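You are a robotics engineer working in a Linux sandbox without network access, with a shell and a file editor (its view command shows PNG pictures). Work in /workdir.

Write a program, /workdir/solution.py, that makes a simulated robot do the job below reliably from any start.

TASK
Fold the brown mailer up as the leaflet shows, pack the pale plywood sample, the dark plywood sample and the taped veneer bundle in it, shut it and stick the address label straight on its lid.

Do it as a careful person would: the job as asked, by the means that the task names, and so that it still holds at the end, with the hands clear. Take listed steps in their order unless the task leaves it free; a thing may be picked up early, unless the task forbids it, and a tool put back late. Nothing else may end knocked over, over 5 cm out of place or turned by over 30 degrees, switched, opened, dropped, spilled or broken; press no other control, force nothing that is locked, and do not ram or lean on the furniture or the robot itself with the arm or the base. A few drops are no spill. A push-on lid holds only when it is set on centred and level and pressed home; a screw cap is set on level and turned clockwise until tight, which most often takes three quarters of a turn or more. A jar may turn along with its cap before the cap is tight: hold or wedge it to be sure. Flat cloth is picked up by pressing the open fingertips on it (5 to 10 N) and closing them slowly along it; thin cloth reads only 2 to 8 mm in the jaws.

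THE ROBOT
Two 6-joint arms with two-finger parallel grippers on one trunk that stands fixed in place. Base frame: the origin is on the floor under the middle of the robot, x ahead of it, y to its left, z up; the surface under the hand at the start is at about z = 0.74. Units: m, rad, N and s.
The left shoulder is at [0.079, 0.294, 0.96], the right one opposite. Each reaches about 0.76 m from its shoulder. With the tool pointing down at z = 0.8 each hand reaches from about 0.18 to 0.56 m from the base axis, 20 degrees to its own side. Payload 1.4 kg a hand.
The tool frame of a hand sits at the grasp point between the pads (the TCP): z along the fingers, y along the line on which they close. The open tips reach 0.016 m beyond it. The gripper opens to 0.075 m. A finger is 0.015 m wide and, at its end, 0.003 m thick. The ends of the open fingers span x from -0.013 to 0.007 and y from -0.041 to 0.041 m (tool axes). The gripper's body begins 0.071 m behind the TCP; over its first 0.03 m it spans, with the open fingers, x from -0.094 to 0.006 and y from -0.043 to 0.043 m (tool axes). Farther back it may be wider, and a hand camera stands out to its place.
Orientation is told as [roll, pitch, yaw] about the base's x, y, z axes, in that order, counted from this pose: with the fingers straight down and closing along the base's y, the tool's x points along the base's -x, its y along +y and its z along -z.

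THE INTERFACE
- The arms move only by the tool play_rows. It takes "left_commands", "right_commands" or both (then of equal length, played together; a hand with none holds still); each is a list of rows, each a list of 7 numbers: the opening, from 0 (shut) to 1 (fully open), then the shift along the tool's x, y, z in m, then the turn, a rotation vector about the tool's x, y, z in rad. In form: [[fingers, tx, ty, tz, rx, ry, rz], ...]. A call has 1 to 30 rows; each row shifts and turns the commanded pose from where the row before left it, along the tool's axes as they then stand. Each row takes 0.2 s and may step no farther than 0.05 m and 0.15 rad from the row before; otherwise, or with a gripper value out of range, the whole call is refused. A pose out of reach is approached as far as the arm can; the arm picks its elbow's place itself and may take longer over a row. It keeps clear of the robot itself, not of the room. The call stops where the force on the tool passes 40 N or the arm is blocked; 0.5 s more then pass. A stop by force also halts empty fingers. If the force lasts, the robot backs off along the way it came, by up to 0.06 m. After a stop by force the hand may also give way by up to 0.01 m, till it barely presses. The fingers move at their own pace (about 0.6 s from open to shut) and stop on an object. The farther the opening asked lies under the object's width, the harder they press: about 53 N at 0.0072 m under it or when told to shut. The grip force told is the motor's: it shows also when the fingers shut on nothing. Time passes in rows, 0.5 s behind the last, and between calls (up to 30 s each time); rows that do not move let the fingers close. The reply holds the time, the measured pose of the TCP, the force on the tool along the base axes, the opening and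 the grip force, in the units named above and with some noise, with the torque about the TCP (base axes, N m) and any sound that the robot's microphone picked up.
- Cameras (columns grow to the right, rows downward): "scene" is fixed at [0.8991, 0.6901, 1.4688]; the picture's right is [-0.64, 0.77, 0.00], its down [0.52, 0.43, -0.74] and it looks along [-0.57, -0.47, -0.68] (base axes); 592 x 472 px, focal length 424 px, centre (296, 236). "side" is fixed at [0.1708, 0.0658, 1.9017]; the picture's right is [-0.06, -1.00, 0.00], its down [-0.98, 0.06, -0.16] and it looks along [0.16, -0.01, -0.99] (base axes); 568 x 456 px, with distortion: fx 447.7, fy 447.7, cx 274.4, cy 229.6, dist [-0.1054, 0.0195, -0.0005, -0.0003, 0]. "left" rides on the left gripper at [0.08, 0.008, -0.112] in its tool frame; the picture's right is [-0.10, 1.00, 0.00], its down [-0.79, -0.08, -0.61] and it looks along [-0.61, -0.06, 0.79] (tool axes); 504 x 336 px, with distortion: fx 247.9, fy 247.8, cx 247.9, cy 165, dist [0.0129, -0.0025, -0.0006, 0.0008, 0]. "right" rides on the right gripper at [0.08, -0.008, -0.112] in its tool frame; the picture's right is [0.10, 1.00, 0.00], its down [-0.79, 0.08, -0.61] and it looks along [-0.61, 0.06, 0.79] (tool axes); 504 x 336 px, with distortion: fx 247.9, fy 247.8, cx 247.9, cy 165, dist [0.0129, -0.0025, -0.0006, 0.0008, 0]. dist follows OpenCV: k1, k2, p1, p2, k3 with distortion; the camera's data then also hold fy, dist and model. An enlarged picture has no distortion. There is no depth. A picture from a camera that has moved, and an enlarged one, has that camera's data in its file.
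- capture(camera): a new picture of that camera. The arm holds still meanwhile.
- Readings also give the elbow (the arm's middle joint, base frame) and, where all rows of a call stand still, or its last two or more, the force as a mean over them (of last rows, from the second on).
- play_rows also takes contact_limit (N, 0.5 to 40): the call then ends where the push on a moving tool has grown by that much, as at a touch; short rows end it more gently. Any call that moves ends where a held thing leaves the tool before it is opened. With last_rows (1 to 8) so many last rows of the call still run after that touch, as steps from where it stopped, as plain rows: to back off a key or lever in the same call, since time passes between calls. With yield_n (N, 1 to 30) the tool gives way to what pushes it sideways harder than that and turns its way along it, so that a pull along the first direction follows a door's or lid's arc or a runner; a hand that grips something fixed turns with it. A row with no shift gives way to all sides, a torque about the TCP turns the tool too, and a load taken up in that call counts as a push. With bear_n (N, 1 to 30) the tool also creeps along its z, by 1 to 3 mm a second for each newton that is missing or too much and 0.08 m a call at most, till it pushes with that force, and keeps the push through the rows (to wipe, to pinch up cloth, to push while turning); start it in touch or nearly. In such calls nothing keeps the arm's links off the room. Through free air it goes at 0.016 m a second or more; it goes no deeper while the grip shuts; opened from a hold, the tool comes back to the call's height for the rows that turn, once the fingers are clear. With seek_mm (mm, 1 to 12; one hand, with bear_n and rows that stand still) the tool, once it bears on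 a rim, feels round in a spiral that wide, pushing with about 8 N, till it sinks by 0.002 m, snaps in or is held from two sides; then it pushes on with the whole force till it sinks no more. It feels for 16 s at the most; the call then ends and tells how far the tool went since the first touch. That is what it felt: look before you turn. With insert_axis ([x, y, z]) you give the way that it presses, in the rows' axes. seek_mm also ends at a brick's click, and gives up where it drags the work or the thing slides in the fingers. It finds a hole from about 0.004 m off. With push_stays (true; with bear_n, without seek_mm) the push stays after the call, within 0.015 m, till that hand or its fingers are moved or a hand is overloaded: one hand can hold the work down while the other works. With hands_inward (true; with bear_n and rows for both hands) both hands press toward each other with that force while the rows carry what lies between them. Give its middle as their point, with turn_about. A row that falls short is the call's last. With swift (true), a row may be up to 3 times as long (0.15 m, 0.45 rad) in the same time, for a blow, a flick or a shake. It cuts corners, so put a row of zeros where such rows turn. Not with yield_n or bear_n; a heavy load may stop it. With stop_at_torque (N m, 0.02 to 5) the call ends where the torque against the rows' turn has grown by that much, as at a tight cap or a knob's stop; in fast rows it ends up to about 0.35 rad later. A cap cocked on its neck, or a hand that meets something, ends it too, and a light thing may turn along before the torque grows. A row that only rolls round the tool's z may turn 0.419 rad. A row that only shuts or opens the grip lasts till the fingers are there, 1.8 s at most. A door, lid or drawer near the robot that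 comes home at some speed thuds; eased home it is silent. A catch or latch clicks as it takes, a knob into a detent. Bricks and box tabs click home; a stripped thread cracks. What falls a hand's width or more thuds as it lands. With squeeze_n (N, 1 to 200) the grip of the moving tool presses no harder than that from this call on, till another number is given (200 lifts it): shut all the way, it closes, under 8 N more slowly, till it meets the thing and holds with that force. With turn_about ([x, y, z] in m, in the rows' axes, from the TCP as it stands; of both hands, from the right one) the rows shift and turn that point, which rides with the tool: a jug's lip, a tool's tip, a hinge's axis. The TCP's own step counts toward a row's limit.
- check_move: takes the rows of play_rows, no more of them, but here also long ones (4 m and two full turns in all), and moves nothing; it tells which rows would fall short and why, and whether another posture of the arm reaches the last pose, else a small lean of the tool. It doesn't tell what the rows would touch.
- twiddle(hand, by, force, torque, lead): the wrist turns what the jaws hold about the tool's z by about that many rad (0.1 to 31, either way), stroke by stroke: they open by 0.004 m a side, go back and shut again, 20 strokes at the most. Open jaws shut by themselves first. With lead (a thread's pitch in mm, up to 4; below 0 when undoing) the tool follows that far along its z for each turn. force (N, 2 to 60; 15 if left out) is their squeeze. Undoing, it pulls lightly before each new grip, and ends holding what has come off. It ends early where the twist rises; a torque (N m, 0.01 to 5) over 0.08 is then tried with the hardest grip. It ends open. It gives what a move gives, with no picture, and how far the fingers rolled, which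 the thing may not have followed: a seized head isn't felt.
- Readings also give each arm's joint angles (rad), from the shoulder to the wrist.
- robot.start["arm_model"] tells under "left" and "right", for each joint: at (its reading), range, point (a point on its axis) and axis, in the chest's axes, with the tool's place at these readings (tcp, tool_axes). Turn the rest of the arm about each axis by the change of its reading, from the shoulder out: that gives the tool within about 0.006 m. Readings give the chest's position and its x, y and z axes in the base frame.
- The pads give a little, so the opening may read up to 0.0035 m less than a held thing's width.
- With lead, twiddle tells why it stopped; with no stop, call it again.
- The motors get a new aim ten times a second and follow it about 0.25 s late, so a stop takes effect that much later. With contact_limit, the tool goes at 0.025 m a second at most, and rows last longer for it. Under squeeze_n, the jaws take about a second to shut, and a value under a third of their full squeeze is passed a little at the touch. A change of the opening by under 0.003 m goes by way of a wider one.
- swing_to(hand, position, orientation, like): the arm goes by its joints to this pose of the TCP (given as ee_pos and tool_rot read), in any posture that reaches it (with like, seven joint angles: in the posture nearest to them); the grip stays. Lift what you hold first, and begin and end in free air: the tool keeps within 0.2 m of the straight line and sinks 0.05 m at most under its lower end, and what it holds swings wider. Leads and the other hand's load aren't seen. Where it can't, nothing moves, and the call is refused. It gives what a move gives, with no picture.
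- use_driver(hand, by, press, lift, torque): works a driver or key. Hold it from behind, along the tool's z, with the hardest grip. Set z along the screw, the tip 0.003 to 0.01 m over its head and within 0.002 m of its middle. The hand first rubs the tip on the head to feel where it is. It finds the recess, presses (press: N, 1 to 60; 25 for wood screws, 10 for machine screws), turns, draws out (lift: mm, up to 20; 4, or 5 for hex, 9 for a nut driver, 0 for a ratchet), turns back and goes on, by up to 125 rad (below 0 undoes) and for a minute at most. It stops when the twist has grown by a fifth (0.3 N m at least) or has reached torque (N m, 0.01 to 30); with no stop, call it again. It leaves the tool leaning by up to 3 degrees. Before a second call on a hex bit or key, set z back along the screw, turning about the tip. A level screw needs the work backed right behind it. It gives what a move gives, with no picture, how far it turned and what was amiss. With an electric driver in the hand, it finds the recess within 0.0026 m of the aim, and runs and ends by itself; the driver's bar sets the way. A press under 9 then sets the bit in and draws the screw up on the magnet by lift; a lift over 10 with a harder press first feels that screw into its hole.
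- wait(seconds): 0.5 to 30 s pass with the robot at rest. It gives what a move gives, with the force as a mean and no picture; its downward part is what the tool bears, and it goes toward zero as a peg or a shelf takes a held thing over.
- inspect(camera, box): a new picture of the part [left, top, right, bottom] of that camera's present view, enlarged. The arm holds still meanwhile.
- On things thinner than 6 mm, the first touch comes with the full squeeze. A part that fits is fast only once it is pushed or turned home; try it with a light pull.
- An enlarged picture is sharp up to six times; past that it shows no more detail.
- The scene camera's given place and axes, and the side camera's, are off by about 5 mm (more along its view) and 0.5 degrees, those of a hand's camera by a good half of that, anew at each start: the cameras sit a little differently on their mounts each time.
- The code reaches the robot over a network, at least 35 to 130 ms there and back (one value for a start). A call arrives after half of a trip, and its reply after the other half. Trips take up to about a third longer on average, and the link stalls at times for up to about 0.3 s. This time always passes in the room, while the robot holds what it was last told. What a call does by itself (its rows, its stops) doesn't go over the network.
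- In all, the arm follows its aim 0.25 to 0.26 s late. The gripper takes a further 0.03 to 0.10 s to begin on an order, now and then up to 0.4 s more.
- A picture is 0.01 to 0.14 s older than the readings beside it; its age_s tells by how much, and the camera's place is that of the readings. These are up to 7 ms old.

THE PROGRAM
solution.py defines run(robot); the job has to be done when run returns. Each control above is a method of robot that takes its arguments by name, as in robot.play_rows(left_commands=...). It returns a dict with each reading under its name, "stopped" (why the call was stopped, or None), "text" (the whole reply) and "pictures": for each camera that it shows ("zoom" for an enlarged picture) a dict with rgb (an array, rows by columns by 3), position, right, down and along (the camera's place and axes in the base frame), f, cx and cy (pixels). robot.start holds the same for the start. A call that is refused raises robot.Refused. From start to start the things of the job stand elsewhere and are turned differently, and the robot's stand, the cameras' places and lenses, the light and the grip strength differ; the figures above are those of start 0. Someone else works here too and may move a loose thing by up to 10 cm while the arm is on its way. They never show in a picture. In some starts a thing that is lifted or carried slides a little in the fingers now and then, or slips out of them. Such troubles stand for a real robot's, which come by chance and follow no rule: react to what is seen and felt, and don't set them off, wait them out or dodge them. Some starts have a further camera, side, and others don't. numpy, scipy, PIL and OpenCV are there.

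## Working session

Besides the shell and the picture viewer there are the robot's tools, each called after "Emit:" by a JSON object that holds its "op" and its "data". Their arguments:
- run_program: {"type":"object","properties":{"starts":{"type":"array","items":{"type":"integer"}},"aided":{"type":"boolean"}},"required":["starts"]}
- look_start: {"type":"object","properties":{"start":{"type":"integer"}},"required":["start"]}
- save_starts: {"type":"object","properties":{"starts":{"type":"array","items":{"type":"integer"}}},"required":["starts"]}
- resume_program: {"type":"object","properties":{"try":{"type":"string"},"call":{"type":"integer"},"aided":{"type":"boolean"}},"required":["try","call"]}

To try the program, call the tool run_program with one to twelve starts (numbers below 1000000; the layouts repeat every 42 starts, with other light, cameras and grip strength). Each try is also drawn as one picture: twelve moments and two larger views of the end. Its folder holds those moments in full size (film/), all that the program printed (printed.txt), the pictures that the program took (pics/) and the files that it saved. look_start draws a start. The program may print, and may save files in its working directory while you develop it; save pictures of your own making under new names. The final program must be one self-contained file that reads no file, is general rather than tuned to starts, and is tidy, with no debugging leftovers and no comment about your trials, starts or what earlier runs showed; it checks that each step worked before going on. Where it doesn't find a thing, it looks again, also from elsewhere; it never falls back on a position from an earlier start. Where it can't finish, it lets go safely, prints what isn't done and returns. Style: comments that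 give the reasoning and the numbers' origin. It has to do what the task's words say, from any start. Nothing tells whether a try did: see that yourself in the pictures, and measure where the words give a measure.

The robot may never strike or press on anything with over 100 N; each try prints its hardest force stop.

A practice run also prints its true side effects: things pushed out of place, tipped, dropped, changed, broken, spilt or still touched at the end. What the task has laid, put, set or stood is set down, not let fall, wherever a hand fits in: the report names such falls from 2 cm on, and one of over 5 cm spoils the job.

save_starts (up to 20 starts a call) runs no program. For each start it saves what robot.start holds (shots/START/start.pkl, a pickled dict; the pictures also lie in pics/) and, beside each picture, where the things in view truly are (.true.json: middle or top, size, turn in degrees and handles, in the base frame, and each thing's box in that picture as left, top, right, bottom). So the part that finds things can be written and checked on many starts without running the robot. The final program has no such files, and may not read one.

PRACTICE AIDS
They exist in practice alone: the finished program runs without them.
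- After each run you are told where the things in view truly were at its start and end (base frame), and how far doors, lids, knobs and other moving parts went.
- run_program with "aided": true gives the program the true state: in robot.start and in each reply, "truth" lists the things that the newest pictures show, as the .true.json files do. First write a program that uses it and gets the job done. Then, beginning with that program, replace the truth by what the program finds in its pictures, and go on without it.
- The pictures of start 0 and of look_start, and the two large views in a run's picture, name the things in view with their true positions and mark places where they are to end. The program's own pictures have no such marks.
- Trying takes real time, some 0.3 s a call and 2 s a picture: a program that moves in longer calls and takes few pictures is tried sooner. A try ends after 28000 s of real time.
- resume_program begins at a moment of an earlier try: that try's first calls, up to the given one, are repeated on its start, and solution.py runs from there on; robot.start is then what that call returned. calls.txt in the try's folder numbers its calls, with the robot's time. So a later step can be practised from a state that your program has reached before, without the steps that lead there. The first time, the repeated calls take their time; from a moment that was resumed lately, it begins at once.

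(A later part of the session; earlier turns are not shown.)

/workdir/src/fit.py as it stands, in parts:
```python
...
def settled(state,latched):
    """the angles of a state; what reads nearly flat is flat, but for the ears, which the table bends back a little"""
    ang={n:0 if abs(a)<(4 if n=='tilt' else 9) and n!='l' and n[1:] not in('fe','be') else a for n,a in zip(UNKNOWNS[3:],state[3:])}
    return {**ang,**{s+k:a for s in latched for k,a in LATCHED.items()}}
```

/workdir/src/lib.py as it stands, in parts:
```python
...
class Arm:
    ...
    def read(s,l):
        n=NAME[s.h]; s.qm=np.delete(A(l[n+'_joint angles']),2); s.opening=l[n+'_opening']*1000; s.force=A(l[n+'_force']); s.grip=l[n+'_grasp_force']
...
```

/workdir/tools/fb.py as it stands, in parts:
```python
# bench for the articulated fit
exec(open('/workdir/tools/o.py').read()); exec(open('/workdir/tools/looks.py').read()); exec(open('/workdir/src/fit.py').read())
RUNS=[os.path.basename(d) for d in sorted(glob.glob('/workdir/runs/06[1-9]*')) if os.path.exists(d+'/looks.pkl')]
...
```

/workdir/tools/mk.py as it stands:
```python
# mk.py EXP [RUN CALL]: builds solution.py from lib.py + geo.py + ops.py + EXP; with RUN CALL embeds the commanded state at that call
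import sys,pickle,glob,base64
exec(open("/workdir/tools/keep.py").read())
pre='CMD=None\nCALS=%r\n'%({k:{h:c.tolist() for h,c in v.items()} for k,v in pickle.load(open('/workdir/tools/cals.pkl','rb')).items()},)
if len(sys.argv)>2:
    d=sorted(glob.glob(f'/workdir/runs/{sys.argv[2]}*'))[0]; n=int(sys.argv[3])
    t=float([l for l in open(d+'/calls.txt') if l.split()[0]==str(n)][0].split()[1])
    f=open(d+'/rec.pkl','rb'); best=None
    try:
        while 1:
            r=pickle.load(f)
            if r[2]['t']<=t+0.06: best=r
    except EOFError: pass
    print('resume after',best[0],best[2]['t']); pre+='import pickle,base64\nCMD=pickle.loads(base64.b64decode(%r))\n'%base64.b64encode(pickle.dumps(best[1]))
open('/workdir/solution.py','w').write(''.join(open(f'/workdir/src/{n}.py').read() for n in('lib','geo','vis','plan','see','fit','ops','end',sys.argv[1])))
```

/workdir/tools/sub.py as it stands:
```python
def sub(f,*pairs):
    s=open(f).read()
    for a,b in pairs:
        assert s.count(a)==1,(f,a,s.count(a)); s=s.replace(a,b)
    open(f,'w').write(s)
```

```bash
cd /workdir; python3 - <<'E'
exec(open('tools/sub.py').read())
sub('src/fit.py',("not in('fe','be') else a for n,a in","not in('fe','be') else float(a) for n,a in"))
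E
python3 tools/mk.py x17; cat tools/sub.py; cat src/ops.py
```

```text
def sub(f,*pairs):
    s=open(f).read()
    for a,b in pairs:
        assert s.count(a)==1,(f,a,s.count(a)); s=s.replace(a,b)
    open(f,'w').write(s)
STIFF={'fw':.45,'bw':.5,'l':.45,'tf':.43,'fe':.145,'be':.145,'ow':.3,'wt':.3,'iw':.3,'lw':.27}
def stiffness(n): return STIFF.get(n) or STIFF[n[1:]]
def moment(n,th,rest): return 1000*stiffness(n)*rad(max(0,min(th-rest,.36*th+10)))
def sprung(th): return max(0,min(.6*th,.75*(th-18)))
def bent(ang,**k): return dict(ang,**k)
class Hinge:
    """the crease of panel n, abreast of its point x, y"""
    def __init__(s,ang,n,x,y):
        parent,at,out,_=PANELS[n]; R,t=fold(ang)[parent]; s.r=(A([x,y])-at)@out; s.name=n; s.x,s.y=x,y
        s.c=R@[*(A([x,y])-s.r*A(out)),1.5]+t; s.e=R@[*out,0]; s.n=R[:,2]
    def out(s,th): return s.e*np.cos(rad(th))+s.n*np.sin(rad(th))
    def at(s,th,r,off): return s.c+r*s.out(th)-(off+1.5)*s.out(th+90)
    def polar(s,p,off):
        a,b=(p-s.c)@s.e,(p-s.c)@s.n; r=np.hypot(a,b); return (deg(np.arctan2(b,a)+np.arcsin(min(1,(off+1.5)/r)))+90)%360-90,r
def between(x,xs,Rs):
    u=np.interp(x,xs,range(len(xs))); i=min(int(u),len(xs)-2); return Rs[i]@expm((u-i)*logm(Rs[i].T@Rs[i+1]))
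def grab(b,h,w,N=12):
    """takes hold of a handle, sets its wall upright and leans on it"""
    (above,_),(at,_),*way=w.path(b.ang,0)[:-2]; travel(b,h,above,28); b.go({h:at},v=14); b.grip(h,0,hold=3,squeeze_n=50); b.show('grab',[h]); b.held[h]=w,dict(b.ang)
    if w.n=='fw': return b.go({h:[at.but(g=0,F=-6*Z),way[-1][0].but(F=-N*Z)]},v=8,w=.06,tag='handle')
    for g,ang in way:
        th=ang['bw']; _,y,z=g.p-[0,61.5,1.5]; M=moment('bw',th,b.ang['bw'])+30*np.cos(rad(th))-80; down=np.clip(M/max(-y,1),4,11 if y<2 else 5)
        b.go({h:g.but(F=[0,-np.clip((M+down*y)/z,0,.35*down+1.5),-down])},v=6,w=.06,tag='erect')
    if N: b.go({h:g.but(F=-N*Z)},tag='handle',hold=1)
def backed(b,h,g,far):
    """the goal g drawn back along the fingers, or more upward where the arm can't follow that"""
    home=b.M.T@unit([60,-300*h,TABLE]-b.c); ways=[g.by(*far*unit(d)) for d in(-g.R[:,2],Z-g.R[:,2],Z,Z+.5*home,Z+home)]; R=b.M@g.R
    return max(ways,key=lambda e:min(.05,b.arm[h].solve(b.c+b.M@e.p-R@e.pt,R,ik(h,b.c+b.M@e.p-R@e.pt,R)[0])[1]))
def hold(b,h,g,N=19):
    if hasattr(g,'handle'): return grab(b,h,g.handle)
    travel(b,h,backed(b,h,g,45),g.g); b.go({h:g.by(0,0,10)}); b.go({h:g.by(0,0,0)},v=6); b.go({h:g.but(F=-N*Z)},tag='hold')
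def unhold(b,h,far=45,fast=False):
    """a wall that nothing holds fast is eased back to where it rests, since it overshoots if it snaps back"""
    if h in b.held:
        w,before=b.held.pop(h); angs=w.eased(before)[:1 if fast else 3]
        b.go({h:[w.goal(e,F=-3*Z) for e in angs]},v=7,w=.07,tag='ease'); b.go({h:w.goal(angs[-1],28)},rows=4,squeeze_n=200); return b.go({h:w.goal(angs[-1],28,55)},v=20)
    g=b.goal(h).but(F=0*Z); b.go({h:[g,backed(b,h,g,far)]})
def park(b,*hands):
    for h in hands or sorted(NAME,key=lambda h:-b.at(h)[2]):
        if np.abs(b.arm[h].q-WATCH).max()>.001: travel(b,h,WATCH,75)
        if b.arm[h].astray or np.abs(b.arm[h].qm-b.arm[h].q).max()>.02: b.anchor(h)
def alone(b,h):
    """the other hand gets out of the way of one that works alone"""
    if np.abs(b.arm[-h].q-AWAY).max()>.001: travel(b,-h,AWAY,75)
def sweep(b,h,p,Rs,offs,rest,step,most):
    """carries the finger round the crease. The arm is soft, so it leans on with most of the crease's force, and adds what its lag shows to be missing"""
    H=p.H; aimed=None; th=p.ths[0]; extra=0; along=lambda a,v:np.interp(a,p.ths,v); shift=lambda a:A([along(a,v) for v in p.shifts.T])
    for i in range(24):
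        th,r=H.polar(b.at(h)-shift(th if aimed is None else aimed),along(th+step/2,offs))
        if th>p.ths[-1]-2: break
        if aimed is not None:
            lag=aimed-th
            if extra>=most and lag>.8*asked: break
            extra=np.clip(extra+.02*most*(lag-1)*r/50,-.3*most,most)
        aimed=min(th+step,p.ths[-1]+2); asked=aimed-th; mid=(th+2*aimed)/3; want=along(aimed,p.radii)
        F=(.75*moment(H.name,aimed,rest)/want+extra)*(H.out(mid+90)-H.out(mid)*np.tan(rad(12*np.clip((r-want)/5+1,0,1.6))))
        b.go({h:G(H.at(aimed,r+np.clip(want-r,-5,3),along(aimed,offs))+shift(aimed),between(aimed,p.ths,Rs),0,F)},v=8,tag=f'{H.name}{th:.0f}r{r:.0f}x{extra:.0f}')
    return th
class Push:
    """a fold by one finger tip: the way in, the sweep from first to goal with the tip at the panel's points spot(angle), and the way back out"""
    def __init__(s,b,n,spot,first,goal,enter,leave,also=(),along=lambda th:{}):
        s.H=Hinge(b.ang,n,*spot(first)); s.k=len(enter); s.ths=np.linspace(first,goal,int((goal-first)/24)+2); s.axis=np.cross(s.H.e,s.H.n)
        hinges=[Hinge(bent(b.ang,**along(th)),n,*spot(th)) for th in s.ths]; s.radii=[e.r for e in hinges]; s.shifts=A([e.c-s.H.c for e in hinges])
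        s.after=bent(b.ang,**{n:max(sprung(goal),b.ang[n]) if goal>100 else goal-6}); back=np.linspace(goal,s.after[n],4)[1:]
        at=lambda th,gap,where:Contact(n,*where,bent(b.ang,**{n:th},**along(th)),gap,also,most=np.interp(th,[60,110],[30,13]) if also else 13)
        s.stages=enter+[at(th,0,spot(th)) for th in s.ths]+[at(th,gap,spot(goal)) for th,gap in zip(back,(1,2,10))]+leave(s.after)
def plan_push(b,pushes,near):
    best=(np.inf,)
    for p in pushes: best=team(b,p.stages,(lambda P,o:near(P,o,p)) if callable(near) else near,best)
    if len(best)==1: return best
    return *best,[p for p in pushes if p.stages is best[3]][0]
def pause(b,seconds):
    while seconds>0: b.last={**b.last,**b.r.wait(seconds=min(30,seconds))}; seconds-=30
    b.truth()
def push(b,pushes,near,step=11,most=7,dwell=0,lift=0):
    plan=(np.inf,)
    for ways in pushes:
        if len(plan)==1: plan=plan_push(b,ways,near)
    yield plan[0]
    cost,h,g,stages,goals,p=plan; n=p.H.name; rest=b.ang[n]; j=p.k+len(p.ths); log('plan',n,round(cost,1),NAME[h],p.H.x,'hold',getattr(g,'handle',g.p),g.R[:,2].round(1),g.g)
    travel(b,h,goals[0],0); hold(b,-h,g)
    if lift: e=g.handle.goal(bent(b.ang,fw=84)); b.go({-h:[e,e.by(0,0,lift)]},v=8,w=.07,tag='lift')
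    for i,(s,e) in enumerate(zip(stages[1:p.k+1],goals[1:]),1):
        if lift and i==p.k: b.go({-h:[g.handle.goal(bent(b.ang,fw=87)),g.but(g=0,F=-12*Z)]},v=6,w=.07,tag='lower')
        if e.p[2]<9 and not isinstance(s,Contact): b.exact(h,e,1.5,v=15,tag='in')
        else: b.go({h:e.but(F=.6*s.n*moment(n,s.ang[n],rest)/norm(e.p-p.H.c)) if isinstance(s,Contact) else e},v=10 if isinstance(s,Contact) else 20,tag='in')
    sweep(b,h,p,[e.R for e in goals[p.k:j]],[s.off(e.R[None])[0] for s,e in zip(stages[p.k:j],goals[p.k:])],rest,step,most)
    pause(b,dwell); b.show('top'); F=b.goal(h).F
    b.go({h:[e.but(F=u*norm(F)*s.n) for e,s,u in zip(goals[j:j+3],stages[j:],(.35,.12,0))]},v=9,tag='out'); b.go({h:goals[j+3:]},v=25); unhold(b,-h); b.ang=bent(b.ang,**{n:p.after[n]})
def front_pushes(b,goal=140):
    r=b.ang['fw']; a=bent(b.ang,fw=max(r,14)); out=[]
    for x in(45,-45,22,-22,68,-68):
        enter=[Stage([x,-142,60],b.ang),Stage([x,-138,8],b.ang),Stage([x,-119,6.5+max(0,r-20)*.6],a,{'fw':12})] if r<40 else [Stage([x,-135,80],b.ang),Contact('fw',x,-108,b.ang,14)]
        out.append(Push(b,'fw',lambda th:(x,np.interp(th,[32,70,100,140],[-114,-108,-108,-114])),max(r+8,32) if r<40 else r,goal,enter,lambda e:[Stage([x,-105,100],e)]))
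    return out
def flat_ear_pushes(b,n,goal=145):
    s=1 if n[0]=='r' else -1; r=b.ang[n]; out=[]
    for y in(88,):
        enter=[Stage([s*190,y,60],b.ang),Stage([s*176,y,11],b.ang),Stage([s*145,y,11],bent(b.ang,**{n:max(r,25)}),{n:30})]
        out.append(Push(b,n,lambda th:(s*np.interp(th,[30,70],[143,145]),y),max(r+8,30),goal,enter,lambda e:[Stage([s*135,y,100],e)]))
    return out
def plan_erect(b,n):
    """the wrist can't follow the wall through a right angle, so it takes two or three strokes"""
    for stroke in(60,52,44):
        ang=bent(b.ang,fw=87,tilt=0); stages=[]; starts=[]
        while ang['bw']<47:
            top=min(90,ang['bw']+stroke); more=handle_stages(ang,*by_ear(n,top)); more[0].fresh=True; starts.append(len(stages)); stages+=more; ang=bent(ang,bw=sprung(top))
        plan=team(b,stages,by_front(87))
        if plan[0]<25: return *plan[:3],[plan[4][i] for i in starts]
    return np.inf,
def erect(b,n,dwell=14):
    """raises the back wall by its ear n while the other hand holds the front wall"""
    plan=plan_erect(b,n); yield plan[0]
    cost,h,g,strokes=plan; log('plan erect',round(cost,1),NAME[h],[e.handle for e in strokes],'hold',g.handle); travel(b,h,strokes[0],28); hold(b,-h,g); guess=bent(b.ang,fw=87,tilt=0)
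    for e in strokes:
        b.ang=dict(guess); grab(b,h,e.handle,0); pause(b,dwell); b.show('top'); unhold(b,h); guess['bw']=sprung(e.handle.up['bw'])
    unhold(b,-h); b.ang=bent(guess,bw=.8*guess['bw'])
def ear_pushes(b,n,goal=150):
    """the finger slides down the ear as it folds it, which draws the wall in; a level finger would push the wall back out"""
    s=1 if n[0]=='r' else -1; k=1 if n[1]=='b' else -1; r=b.ang[n]; out=[]
    for y in((80,) if k>0 else(88,98)):
        H=Hinge(b.ang,n,s*150,k*y); clear=lambda e:Stage(H.at(e[n],H.r+12,28)+45*Z,e)
        out.append(Push(b,n,lambda th:(s*150,k*np.interp(th,[70,goal],[y,75])),r,goal,[clear(b.ang),Contact(n,s*150,k*y,b.ang,16)],lambda e:[clear(e)]))
    return out
def near_hinge(P,o,p):
    d=P-p.H.c; lever=np.abs(d@p.axis)/o; return np.where(lever<1.65,7*lever**2,np.inf)+norm(d[:,:2],axis=1)/80+abs(o-60)/20
def ear_pose(way,t,o,y,F=0,bend=0):
    s,k,cam,beta=way; out=k*Y; R0=frame(-Z*np.cos(rad(beta))-cam*X*np.sin(rad(beta)),cam*X); Q=rot(rot(k*X,t)@Y,-s*bend); crease=A([s*100,k*y,1.5])
    return G(crease+Q@[s*22,0,1.2+5*np.sin(rad(beta))],Q@rot(k*X,t)@R0,o,-F*Z,TIP-Y*np.sign(R0[:,1]@out)*(o/2+1.2))
def ear_stages(b,n,top):
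    k=1 if n=='bw' else -1; rest=b.ang[n]; t0=max(-2.4,rest-20); ways=[(s,k,cam,beta) for s in(1,-1) for cam in(1,-1) for beta in(20,26,32,38)]; like=A([((w[3]-28)/12)**2+b.shun.get(w[:3],0) for w in ways])
    touch={e+p:45 for e in'rl' for p in(n[0]+'e','ow','lw')}; stages=[Posed([ear_pose(w,t0,70,58).by(0,0,45+rest*.6) for w in ways],b.ang,touch,like)]
    return ways,stages+[Posed([ear_pose(w,t,o,y) for w in ways],bent(b.ang,**{n:max(rest,t+rest-max(t0,0))}),touch) for t,o,y in[(t0,70,58)]+[(t,55,63) for t in np.linspace(t0,top,5)[1:]]]
def plan_ear(b,n):
    best=(np.inf,)
    for top in(60,50,40):
        ways,stages=ear_stages(b,n,top); k=ways[0][1]; plan=team(b,stages,lambda P,o:norm((P-[0,k*30,0])[:,:2],axis=1)/60+abs(o-56)/20)
        if plan[0]+(60-top)/4<best[0]: best=plan[0]+(60-top)/4,plan[1],plan[2],ways[stages[0].goals.index(plan[4][0])],top
        if best[0]<(70-top)/4+2: break
    return best
def take_ear(b,h,way,rest,top):
    """pinches an ear up off the table, clamps it edge to edge and tilts it, and its wall with it, to top"""
    a=b.arm[h]; P=lambda *e:ear_pose(way,*e); up=rot(way[1]*X,rest)@Z
    for i,dip in enumerate((-3.6,-2.5,-4.1,-3)):
        t=dip if rest<5 else rest-4
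        b.go({h:P(t,69,58).by(*12*up)}); b.exact(h,P(t,69,57).by(0,0,4),v=5); b.go({h:P(t,69,57,6)},rows=2)
        b.go({h:P(t,60,58,8)},rows=2,squeeze_n=10); b.go({h:P(t,62,58,8).but(g=52)},tag='shut'); t+=7
        b.go({h:P(t,a.opening,121-a.opening,8).but(g=50)},w=.035,tag='tilt'); b.go({h:P(t,55,64.6,5).but(g=43)},rows=3,hold=1,squeeze_n=35,tag='clamp')
        for goal in np.linspace(t,top,int((top-t)/15)+2)[1:]:
            if a.opening<49: break
            b.go({h:P(goal,55,64.6-goal/20,5).but(g=43).by(0,0,goal/40)},w=.05,tag='tilt'); t=goal
        log('EAR',i,a.opening)
        if a.opening>49: return
        drop_ear(b,h,way,t,20)
    b.shun[way[:3]]=b.shun.get(way[:3],0)+3; raise Short('ear slips')
def drop_ear(b,h,way,t,far=55):
    if b.arm[h].opening>49: b.go({h:ear_pose(way,t,55,64.6,0,13).but(g=43).by(0,0,1.5)},w=.07,tag='bend')
    e=ear_pose(way,t,62,63,0,13*(b.arm[h].opening>49)).by(0,0,1.5); b.go({h:e},squeeze_n=200,tag='open'); b.go({h:e.but(p=e.p-20*e.R[:,2])},v=8,tag='off'); b.go({h:e.but(p=e.p-far*e.R[:,2])})
def raise_by_ear(b,n,dwell=20):
    plan=plan_ear(b,n); yield plan[0]
    cost,h,g,way,top=plan; log('plan ear',n,round(cost,1),NAME[h],way,top,'hold',g.p,g.R[:,2].round(1),g.g); rest=b.ang[n]
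    travel(b,h,ear_pose(way,0,70,58).by(0,0,45+rest*.6),70); hold(b,-h,g); take_ear(b,h,way,rest,top); pause(b,dwell); t=.55*top-3
    b.go({h:ear_pose(way,t,55,63,2).but(g=43).by(0,0,1.5)},w=.07,tag='back'); drop_ear(b,h,way,t); unhold(b,-h); b.ang=bent(b.ang,**{n:.45*top})
def some(P): return P[np.linspace(0,len(P)-1,5).astype(int)]
def haul(b,P):
    """slides the flat blank along the poses P by one of its ears"""
    best=(np.inf,)
    for n in('bw','fw'):
        ways,stages=ear_stages(b,n,max(12,b.ang[n]+10)); last=stages[-1]
        for h in NAME:
            cost=lambda b,s:rate(b,h,A([g.p+g.R@(TIP-g.pt) for g in s.goals]),A([g.R for g in s.goals]),s.opening,s.ang,s.touch)
            c=stages[0].like+np.max([cost(b,s)[2] for s in stages],0)
            if c.min()>=best[0]: continue
            qs,_,cs=zip(*[cost(moved(b,p),last) for p in some(P)])
            c=c+np.max([*cs,cost(moved(b,P[-1]),stages[0])[2]],0)+np.where(np.abs(np.diff(qs,axis=0)).max((0,2))>1.5,np.inf,0)
            if c.min()<best[0]: best=c.min(),h,ways[c.argmin()],b.ang[n]
    yield best[0]
    cost,h,way,rest=best; top=max(12,rest+10); log('plan haul',round(cost,1),NAME[h],way,P[0],P[-1]); alone(b,h); travel(b,h,ear_pose(way,0,70,58).by(0,0,45+rest*.6),70); take_ear(b,h,way,rest,top)
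    g=ear_pose(way,top-4,55,64).but(g=43).by(0,0,4); b.go({h:[b.into(g,p) for p in P]},v=15,w=.07,tag='haul',tries=0); b.set(*P[-1]); drop_ear(b,h,way,top-8)
def moved(b,pose): c=copy.copy(b); c.set(*pose); return c
RAISE=((15,4,4,45,55,1.2),(35,6,6,45,55,1.5),(60,7,6,45,55,1.7),(80,7,6,45,55,2),(90,8,7,45,55,2.5))
ROLL=((90,28,12,42,55,3),(90,52,13,38,48,3.5),(90,74,13,35,40,4),(90,90,15,33,32,5),(90,90,35,35,22,4.5),(90,90,55,39,12,4),(90,89,72,43,4,3.5),(90,78,93,45,0,3.5),(90,74,104,45,0,3))
class Flap:
    """stages of a hand at side flap n. The inner finger pushes the inner wall at r from its crease, and the outer finger comes to back the outer wall"""
    def __init__(s,b,n,handle):
        s.n=n; s.s=1 if n=='r' else -1; s.ways=[(beta,cam,y) for beta in(0,10,20,30,40) for cam in(-1,1) for y in(0,-12,-22)]; s.stages=[]; s.now=bent(b.ang,**handle[1])
    def add(s,x,z,t,o,ang,F=(0,0)):
        goals=[]
        for beta,cam,y in s.ways:
            R=rot(Y,s.s*t)@rot(X,beta)@frame(-Z,cam*Y); goals.append(G([s.s*x,y,z],R,o,[s.s*F[0],0,F[1]],TIP-Y*np.sign(s.s*R[0,1])*o/2))
        s.stages.append(Posed(goals,ang,{s.n+k:70 for k in('ow','wt','iw','fe','be')},A([(beta/30)**2+abs(y+10)/24 for beta,_,y in s.ways])/10))
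    def push(s,ow,wt,iw,r,t,f,gap=0):
        ang=bent(s.now,**{s.n+k:a for k,a in zip(('ow','wt','iw'),(ow,wt,iw))}); R,t0=fold(ang)[s.n+'iw']; x,_,z=(R@[s.s*(173.1+r),0,-1.5-gap]+t0)*[s.s,1,1]
        across=105+np.interp(wt+iw,[65,87,105],[7,3,0])-x; t=max(t,(wt+iw<100)*min(55,deg(np.arctan2(z-46,across))))
        s.add(x,z,t,(ow>85)*np.clip(across/np.cos(rad(t)),0,75),ang,f*(R[:,2]*[s.s,1,1])[::2])
def raise_flap(b,n,lift=34):
    """the mailer is lifted by its front wall, so that a finger gets under the flat flap"""
    handle=by_front(87); f=Flap(b,n,handle); x,_,z=on(f.now,n+'iw',f.s*235.8,0,0)*[f.s,1,1]; z=max(12,z-20)
    for e in((x+30,z+45,50),(x+20,z+2,55),(x-14,z,55)): f.add(*e,0,f.now)
    for e in RAISE[:3]: f.push(*e)
    f.push(28,3,3,45,55,0); f.push(28,3,3,90,55,0,8); plan=team(b,f.stages,handle); yield plan[0]
    cost,h,g,_,goals=plan; log('plan raise',n,round(cost,1),NAME[h],'hold',g.handle)
    travel(b,h,goals[0],0); hold(b,-h,g); g=g.but(g=0); b.go({-h:[g,g.by(0,0,lift)]},v=8,tag='lift')
    b.go({h:goals[1]},v=15); b.go({h:goals[2]},v=6,tag='under'); b.go({-h:[g,g.but(F=-13*Z)],h:goals[3]},v=6,tag='lower')
    b.go({h:goals[4:6]},v=10,tag='raise'); b.go({h:goals[6:]},v=15,tag='out'); unhold(b,-h); b.ang=bent(b.ang,**{n+'ow':26})
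REROLL=((90,72,56,45,18,4),(90,78,72,45,8,4))+ROLL[-2:]
def roll_stages(b,n,handle,dr=-12):
    f=Flap(b,n,handle); ow,wt,iw=(b.ang[n+k] for k in('ow','wt','iw'))
    if wt<25:
        f.push(ow,wt,iw,90,55,0,15); f.push(ow,wt,iw,45,55,0,15)
        for e in RAISE:
            if e[0]>ow: f.push(*e)
        for e in ROLL: f.push(*e[:3],e[3]+dr*(e[2]<60),*e[4:])
    else:
        for th,r,t,o,back,F in((ow,50,55,75,60,0),(ow,50,55,75,10,0),((ow+90)/2,48,55,75,0,1.5),(90,46,55,75,0,3),(90,42,40,68,0,3)):
            ang=bent(f.now,**{n+'ow':th}); x,_,z=on(ang,n+'ow',f.s*(103.3+r),0,0)*[f.s,1,1]+rot(Y,t)@[-o,0,back]; f.add(x,z,t,o,ang,-F*A([np.sin(rad(th)),-np.cos(rad(th))]))
        f.push(90,wt+5,iw+5,45 if iw>30 else 35,27,3)
        for e in REROLL if iw>30 else ROLL:
            if e[1]+e[2]>min(wt+iw+15,160): f.push(*e[:3],e[3]+dr*(e[2]<56),*e[4:])
    ang=f.stages[-1].ang; f.add(94,20,0,14,ang); f.add(88,85,0,24,ang); f.add(97.5,80,0,0,ang)
    return f.stages
def roll(b,n,dr=-12,squeeze=60):
    other='rl'[n=='r']; handle=by_front(87) if b.ang[other+'ow']>80 else by_ear(other+'be'); stages=roll_stages(b,n,handle,dr); plan=team(b,stages,handle); state=lambda tag:log(tag,b.clicks-clicks,[b.real[n+k] for k in('ow','wt','iw')],b.real['bw'],b.real['fw'],a.opening)
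    yield plan[0]
    cost,h,g,_,goals=plan; log('plan roll',n,round(cost,1),NAME[h],goals[-1].p,goals[-1].R[:,2],goals[-1].R[:,0],'hold',g.handle); clicks=b.clicks; a=b.arm[h]
    travel(b,h,goals[0],goals[0].g); hold(b,-h,g); b.go({h:goals[1]},v=15,squeeze_n=12); dF=0*Z; path=goals[2:-3]
    for i,e in enumerate(path,len(ROLL)-len(path)):
        for k in range(1+2*(i>1)):
            b.go({h:e.but(F=e.F+dF)},v=8,w=.07,tag=f'roll{i}'); free=[i<5,1,1]; need=b.need(h)*free; dF=dF*free+.6*need; dF*=min(1,6/(norm(dF)+1e-6))
            if norm(need)<1.5: break
        if b.at(h,e.pt)[2]>e.p[2]+15: raise Short('the fingers are caught on the side wall')
    shut,up,over=goals[-3:]
    for k in range(4):
        b.go({h:shut.but(g=0)},rows=3,hold=6,squeeze_n=squeeze if k<2 else 60); b.show('shut'); state('SHUT')
        if a.opening<13: break
        b.go({h:shut.but(g=a.opening+4)},hold=1); state('EASED')
    doubled=6<a.opening<13
    for press,squeeze in((9,10),(16,18),(20,30))*doubled:
        b.go({h:shut.but(g=0)},hold=3,squeeze_n=squeeze); b.go({h:[shut.by(0,y,-z,g=0,F=-press*Z) for y,z in((8,2),(-8,4),(0,6))]},v=4,tag='slide'); state('SLID')
        if b.clicks>clicks: break
    b.go({h:shut.but(p=b.at(h,shut.pt))}); b.grip(h,24,squeeze_n=200); state('OPEN'); b.go({h:up},v=20,tag='up'); b.truth()
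    if doubled and b.clicks==clicks:
        b.exact(h,over); b.go({h:over.by(0,0,-13)},v=5); b.go({h:over.by(0,0,-14,F=-22*Z)},tag='press'); pause(b,3); state('PRESSED'); b.go({h:[over.by(0,0,-13),over.by(0,0,15)]})
    unhold(b,-h,fast=b.clicks>clicks); state('ROLLED')
    if b.clicks>clicks: b.latched.add(n); b.ang=bent(b.ang,bw=84,fw=87,tilt=0,**{n+k:a for k,a in LATCHED.items()})
    else: b.ang=bent(b.ang,**{n+'ow':52,n+'wt':60,n+'iw':50})
def carry(b,P):
    """one hand takes the front wall from above and slides the mailer along the poses P"""
    Rw,t=fold(b.ang)['fw']; up=-Rw[:,1]; touch={'fw':60}
    goals=[G(Rw@[u,-103,1.5]+t,rot(Rw[:,2],beta)@frame(-up,cam*Rw[:,0]),26) for u in(30,-30) for beta in range(-50,51,10) for cam in(1,-1)]; best=(np.inf,)
    for h in NAME:
        p=A([g.p for g in goals]); R=A([g.R for g in goals]); c=np.abs(R[:,:,2]@X); qs,_,cs=zip(*[rate(moved(b,pose),h,p,R,26,b.ang,touch) for pose in some(P)])
        c=c+np.max([*cs,*(rate(moved(b,pose),h,p-50*R[:,:,2],R,26,b.ang,touch)[2] for pose in P[[0,-1]])],0)+np.where(np.abs(np.diff(qs,axis=0)).max((0,2))>1.5,np.inf,0)
        if c.min()<best[0]: best=c.min(),h,goals[c.argmin()]
    yield best[0]
    c,h,g=best; log('plan carry',round(c,1),h,g.p,g.R[:,2],P[0],P[-1]); above=g.by(*-50*g.R[:,2]); alone(b,h); travel(b,h,above,g.g); b.go({h:g},v=12); b.grip(h,0,hold=3,squeeze_n=30); b.show('held')
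    b.go({h:[b.into(g.but(g=0),p) for p in P]},v=15,w=.07,tag='carry',tries=0); b.set(*P[-1]); b.grip(h,g.g,squeeze_n=200); b.go({h:above},v=20,tag='up')
def cheapest(b,h,ways,like,touch):
    """ways[k][i] is the goal of way k at moment i; gives the cost of each way"""
    cost=A(like,float)
    for goals,t in zip(zip(*ways),touch): cost=cost+rate(b,h,A([g.p+g.R@(TIP-g.pt) for g in goals]),A([g.R for g in goals]),goals[0].g,b.ang,t)[2]
    return cost
SAMPLES=('first','second','third')
GRIPS=[(G([u,0,4+5*abs(np.sin(rad(beta)))],rot(Y,beta)@frame(-Z,cam*X),72),(beta/30)**2+abs(u)/15) for beta in range(-54,55,9) for cam in(1,-1) for u in(0,-14,14,-28,28)]
def note(b,n,pose): b.things[n]=A(pose); b.blocks[n]=Block([*pose[:2],TABLE+9],pose[2],SAMPLE)
def takes(b,n):
    """for each hand the grips on sample n and their cost; the jaws may meet it askew, since it turns straight as they shut"""
    ways=[(i,b.into(g.but(R=rot(Z,skew)@g.R),b.things[n]),c+(skew/10)**2) for i,(g,c) in enumerate(GRIPS) for skew in(0,-14,14,-26,26)]; free={n:40,'table':15}
    return {h:(ways,cheapest(b,h,[[g,g.by(0,0,50)] for _,g,_ in ways],[c for *_,c in ways],[free]*2)) for h in NAME}
def plan_transfer(b,n,places):
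    best=(np.inf,); free={n:40,'table':15}
    for h,(ways,first) in takes(b,n).items():
        for k in sorted(first.reshape(len(GRIPS),-1).argmin(1)+np.arange(0,len(ways),len(ways)//len(GRIPS)),key=first.item):
            if first[k]>=best[0]: break
            i,take,_=ways[k]; puts=[b.into(GRIPS[i][0],(*pose[:2],pose[2]+turn)).by(0,0,z,g=56) for pose,z,_ in places for turn in(0,180)]
            c=first[k]+cheapest(b,h,[[g,g.by(0,0,35),g.by(0,0,100-g.p[2])] for g in puts],[c for *_,c in places for _ in'ab'],[{**free,'base':15}]*3)
            if c.min()<best[0]: best=c.min(),h,take,puts[c.argmin()],places[c.argmin()//2]
    return best
def seek(b,n,views):
    """looks for sample n in these views and notes where it is; gives how far that is from where it was, or None"""
    others=[p for k,p in b.things.items() if k not in(n,'label',*b.packed)]
    found=[p for p,_ in find_samples(views,footprint(b,4)) if all(norm((p-e)[:2])>40 for e in others)]
    for p in sorted(found,key=lambda p:norm((p-b.things[n])[:2])):
        p,share=max((fit_sample(views,p+u*rot(Z,p[2])@X) for u in(0,-20,20)),key=lambda e:e[1]); d=p-b.things[n]; log('seek',n,p,round(share,2))
        if share>.35: p[2]-=180*round(d[2]/180); note(b,n,p); return norm([*d[:2],.6*((d[2]+90)%180-90)])
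def search(b,n):
    """looks for a sample that isn't where it was: round that place, then all over the table"""
    park(b)
    for spots in([b.things[n][:2]],[(x,y) for y in(430,200,-200,-430) for x in(330,540)]):
        if seek(b,n,[snap(b,c) for c in b.fixed]+list(gazes(b,spots,380))) is not None: return
    raise Short('a sample is nowhere to be seen')
def rake(b,n):
    """a sample that lies too far to be gripped is drawn in by its end with the shut fingers"""
    pose=b.things[n]; ways=[]; like=[]
    for h in NAME:
        toward=unit([60-pose[0],-300*h-pose[1],0]); M=rot(Z,pose[2]); end=max((M@[u,v,0] for u in(-36,36) for v in(-24,24)),key=lambda e:-e@toward); at=b.M.T@([*pose[:2],TABLE+8]+end-b.c); d=b.M.T@toward
        az=deg(np.arctan2(-d[1],-d[0])); tries=[G(at-24*d,aim(t,az+a,r),0) for t in(10,20,30,38,46) for a in(0,-30,30) for r in(0,180,90,-90)]
        for g in tries: ways.append((cheapest(b,h,[[g.by(0,0,45),g,g.by(*85*d)]],[0],[{n:30,'table':15},{n:30,'table':15},{n:999,'table':15}])[0]+3*(1+g.R[2,2]),h,g,d))
    cost,h,g,d=min(ways,key=lambda e:e[0]); log('plan rake',cost)
    if cost==np.inf: raise Short('a sample lies out of reach')
    alone(b,h); travel(b,h,g.by(0,0,45),0); b.go({h:[g,g.by(*85*d)]},v=10,tag='rake'); b.go({h:g.by(*78*d+50*Z)})
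def transfer(b,n,places):
    """takes sample n across its width and sets it down at the best of these places (pose, height above the table, cost)"""
    for attempt in range(10):
        plan=plan_transfer(b,n,places)
        if len(plan)==1:
            if min(c.min() for _,c in takes(b,n).values())<np.inf: raise Short('no hand can carry a sample to its place')
            rake(b,n); search(b,n); continue
        cost,h,take,put,(pose,z,_)=plan; a=b.arm[h]; before=b.things[n]; log('transfer',n,round(cost,1),NAME[h],before,take.R[:,2],put.p); alone(b,h); travel(b,h,take.by(0,0,50),72)
        shift=seek(b,n,[snap(b,NAME[h])])
        if shift is None: search(b,n)
        if shift is None or shift>6: continue
        take=take.by(*b.M.T@[*(b.things[n]-before)[:2],0]); b.exact(h,take.by(0,0,24),2,v=15); b.go({h:take},v=15,tag='at'); b.grip(h,40,hold=3,squeeze_n=30); b.show('held')
        try:
            if not 43<a.opening<52: raise Short('the sample is not between the jaws')
            b.go({h:take.by(0,0,85,g=40)},v=25,tries=0); del b.blocks[n]; travel(b,h,put.by(0,0,95-z),load=58); b.exact(h,put.by(0,0,12,g=40),2,v=25,tries=0)
            if a.opening<43: raise Short('the sample slipped out')
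        except Short as e:
            log('RETRY',e); note(b,n,[*(b.c+b.M@b.at(h))[:2],before[2]]); g=b.goal(h); b.go({h:[g.but(g=72),g.by(0,0,max(0,90-g.p[2]),g=72)]},squeeze_n=200); search(b,n); continue
        b.go({h:put.but(g=40,F=-2*Z)},v=6,tag='down'); b.grip(h,58,squeeze_n=200); b.go({h:put.by(0,0,95-z,g=58)},v=25,tag='up')
        note(b,n,pose); return b.M.T@([*pose[:2],TABLE+z]-b.c)
    raise Short('a sample could not be picked up')
def outline_of(ang): return np.vstack([EDGE_AT[EDGE_PANEL==i][::3]@R.T+t for i,(R,t) in enumerate(list(fold(ang).values()))])
def routes(b):
    """ways to slide the mailer to poses that leave it room, the likelier ones first (Dijkstra on a lattice of poses); the first way is to stay"""
    step=A([20,20,6]); now=A([*b.c[:2],b.yaw]); lo=np.minimum(np.ceil(([320,-180,-140]-now)/step),0); hi=np.maximum(np.floor(([500,290,-40]-now)/step),0); yield now[None]
    P=now+step*np.stack(np.meshgrid(*map(np.arange,lo,hi+1),indexing='ij'),-1); E=outline_of(b.ang); cells=GRID+(TABLE+10)*Z
    def gap_to(names):
        gaps=np.min([b.blocks[n].away(cells) for n in names]+[999+0*cells[...,0]],0); gaps=gaps-CELL*cv2.distanceTransform((gaps==0).astype(np.uint8),cv2.DIST_L2,5)
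        return np.stack([lookup(gaps,P[:,:,k,None,:]*[1,1,0]+E@rot(Z,P[0,0,k,2]).T).min(-1) for k in range(P.shape[2])],-1)
    gap=gap_to(set(b.blocks)-set(SAMPLES)); loose=sum(gap_to([n])<30 for n in SAMPLES if n in b.blocks); toll=1+loose+(np.maximum(30-gap,0)/6)**2
    index=np.arange(gap.size).reshape(gap.shape); graph=[]
    for d in A(list(np.ndindex(3,3,3)))[14:]-1:
        i,j=(index[tuple(slice(max(0,e),n+min(0,e)) for e,n in zip(s*d,gap.shape))].ravel() for s in(1,-1)); graph.append((norm(d)*(toll.flat[i]+toll.flat[j])/2,i,j))
    w,i,j=map(np.concatenate,zip(*graph)); start=index[tuple((-lo).astype(int))]; far,back=dijkstra(coo_matrix((w,(i,j)),shape=(gap.size,)*2),False,start,True)
    P=P.reshape(-1,3); gap=(gap+0*loose).ravel(); home=((P[:,0]-430)/30)**2+(P[:,1]/150)**2+((np.abs(P[:,2]+90)-16)/11)**2
    cost=home+far/15+.4*np.ravel(loose)+(np.maximum(70-gap,0)/25)**2+np.where(gap<14,np.inf,0); cost[np.abs((P-now)/step).max(1)<1.5]=np.inf
    for _ in range(70):
        way=[cost.argmin()]
        if cost[way[0]]>40: return
        cost[np.abs((P-P[way[0]])/step/[1,2,1]).max(1)<1.4]=np.inf
        while way[-1]!=start: way.append(back[way[-1]])
        W=P[way[::-1]]; W[1:-1]=(W[:-2]+W[1:-1]+W[2:])/3; yield W
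def slide(b,way):
    """moves the mailer along this way, as far as one grip can take it"""
    for end in sorted({max(2,round(len(way)*u)) for u in(1,.8,.6,.45,.3,.15)},reverse=True):
        step=(carry if b.ang['fw']>55 else haul)(b,way[:end])
        if next(step)<12: return next(step,None)
    raise Short('no hand can slide the mailer')
def gaze(b,h,p,far,slant=25):
    """points the hand's camera at the place p (base frame) from this far, as steeply as the arm can; p comes to lie clear of the fingers in the picture"""
    Rm,pm=mount(h); R=b.M.T@POSES; ray=R@Rm@unit([0,-.1,1]); tips=b.M.T@(p-b.c)-far*ray+R@(TIP-pm); steep=deg(np.arccos(-ray[:,2])); k=np.flatnonzero(steep<50)
    q,B,c=rate(b,h,tips[k],R[k],75,b.ang); ok=c<np.inf
    if not ok.any(): raise Short('no view')
    c[ok]+=crowd(apart(B[ok],b.balls(-h)))+cramp(room(b,B[ok],b.ang)/2); c+=(steep[k]/slant)**2+(norm(q-b.arm[h].q,axis=1)/2.5)**2; i=k[c.argmin()]; travel(b,h,G(tips[i],R[i],75),75)
def gazes(b,spots,far):
    """pictures of these places on the table, each by the hand on that side"""
    for x,y in spots:
        h=LEFT if y>0 else RIGHT
        try: gaze(b,h,A([x,y,TABLE]),far)
        except Short: continue
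        yield snap(b,NAME[h])
def snap(b,cam,part=None):
    """a picture with the camera's place corrected and the arms masked; with part, an enlargement that holds these points"""
    if part is not None:
        v=View(b.cams[cam]); h=RIGHT if cam=='right' else LEFT; a=b.arm[h]; size=A(v.rgb.shape[1::-1])
        U=v.pixel(part,v.moved(b.fixed[cam]) if cam in b.fixed else true_camera(h,a.qm,a.play,a.cal)); lo=np.clip(U.min(0),0,size-60); hi=np.clip(U.max(0),lo+59,size-1)
        b.last={**b.last,**b.r.inspect(camera=cam,box=[int(e) for e in(*lo,*hi)])}; pic=b.last['pictures']['zoom']
    else: b.last={**b.last,**b.r.capture(camera=cam)}; pic=b.last['pictures'][cam]
    b.truth(); v=View(pic); v.pic=pic
    for h,a in b.arm.items():
        a.read(b.last)
        if cam==NAME[h]: v.q=read_joints(v,h); v.play=a.play; v.R,v.p=true_camera(h,v.q,a.play,a.cal)
    if cam in b.fixed: v.R,v.p=v.moved(b.fixed[cam])
    if part is not None: v.spread=np.r_[[rad(.08)]*3,1,1,1] if cam in b.fixed else np.r_[[rad(.2)]*3,1.5,1.5,1.5]
    mask_arms(v,{h:(a.qm+a.cal[:6],a.opening,a.cal[25:28]) for h,a in b.arm.items()}); return v
```

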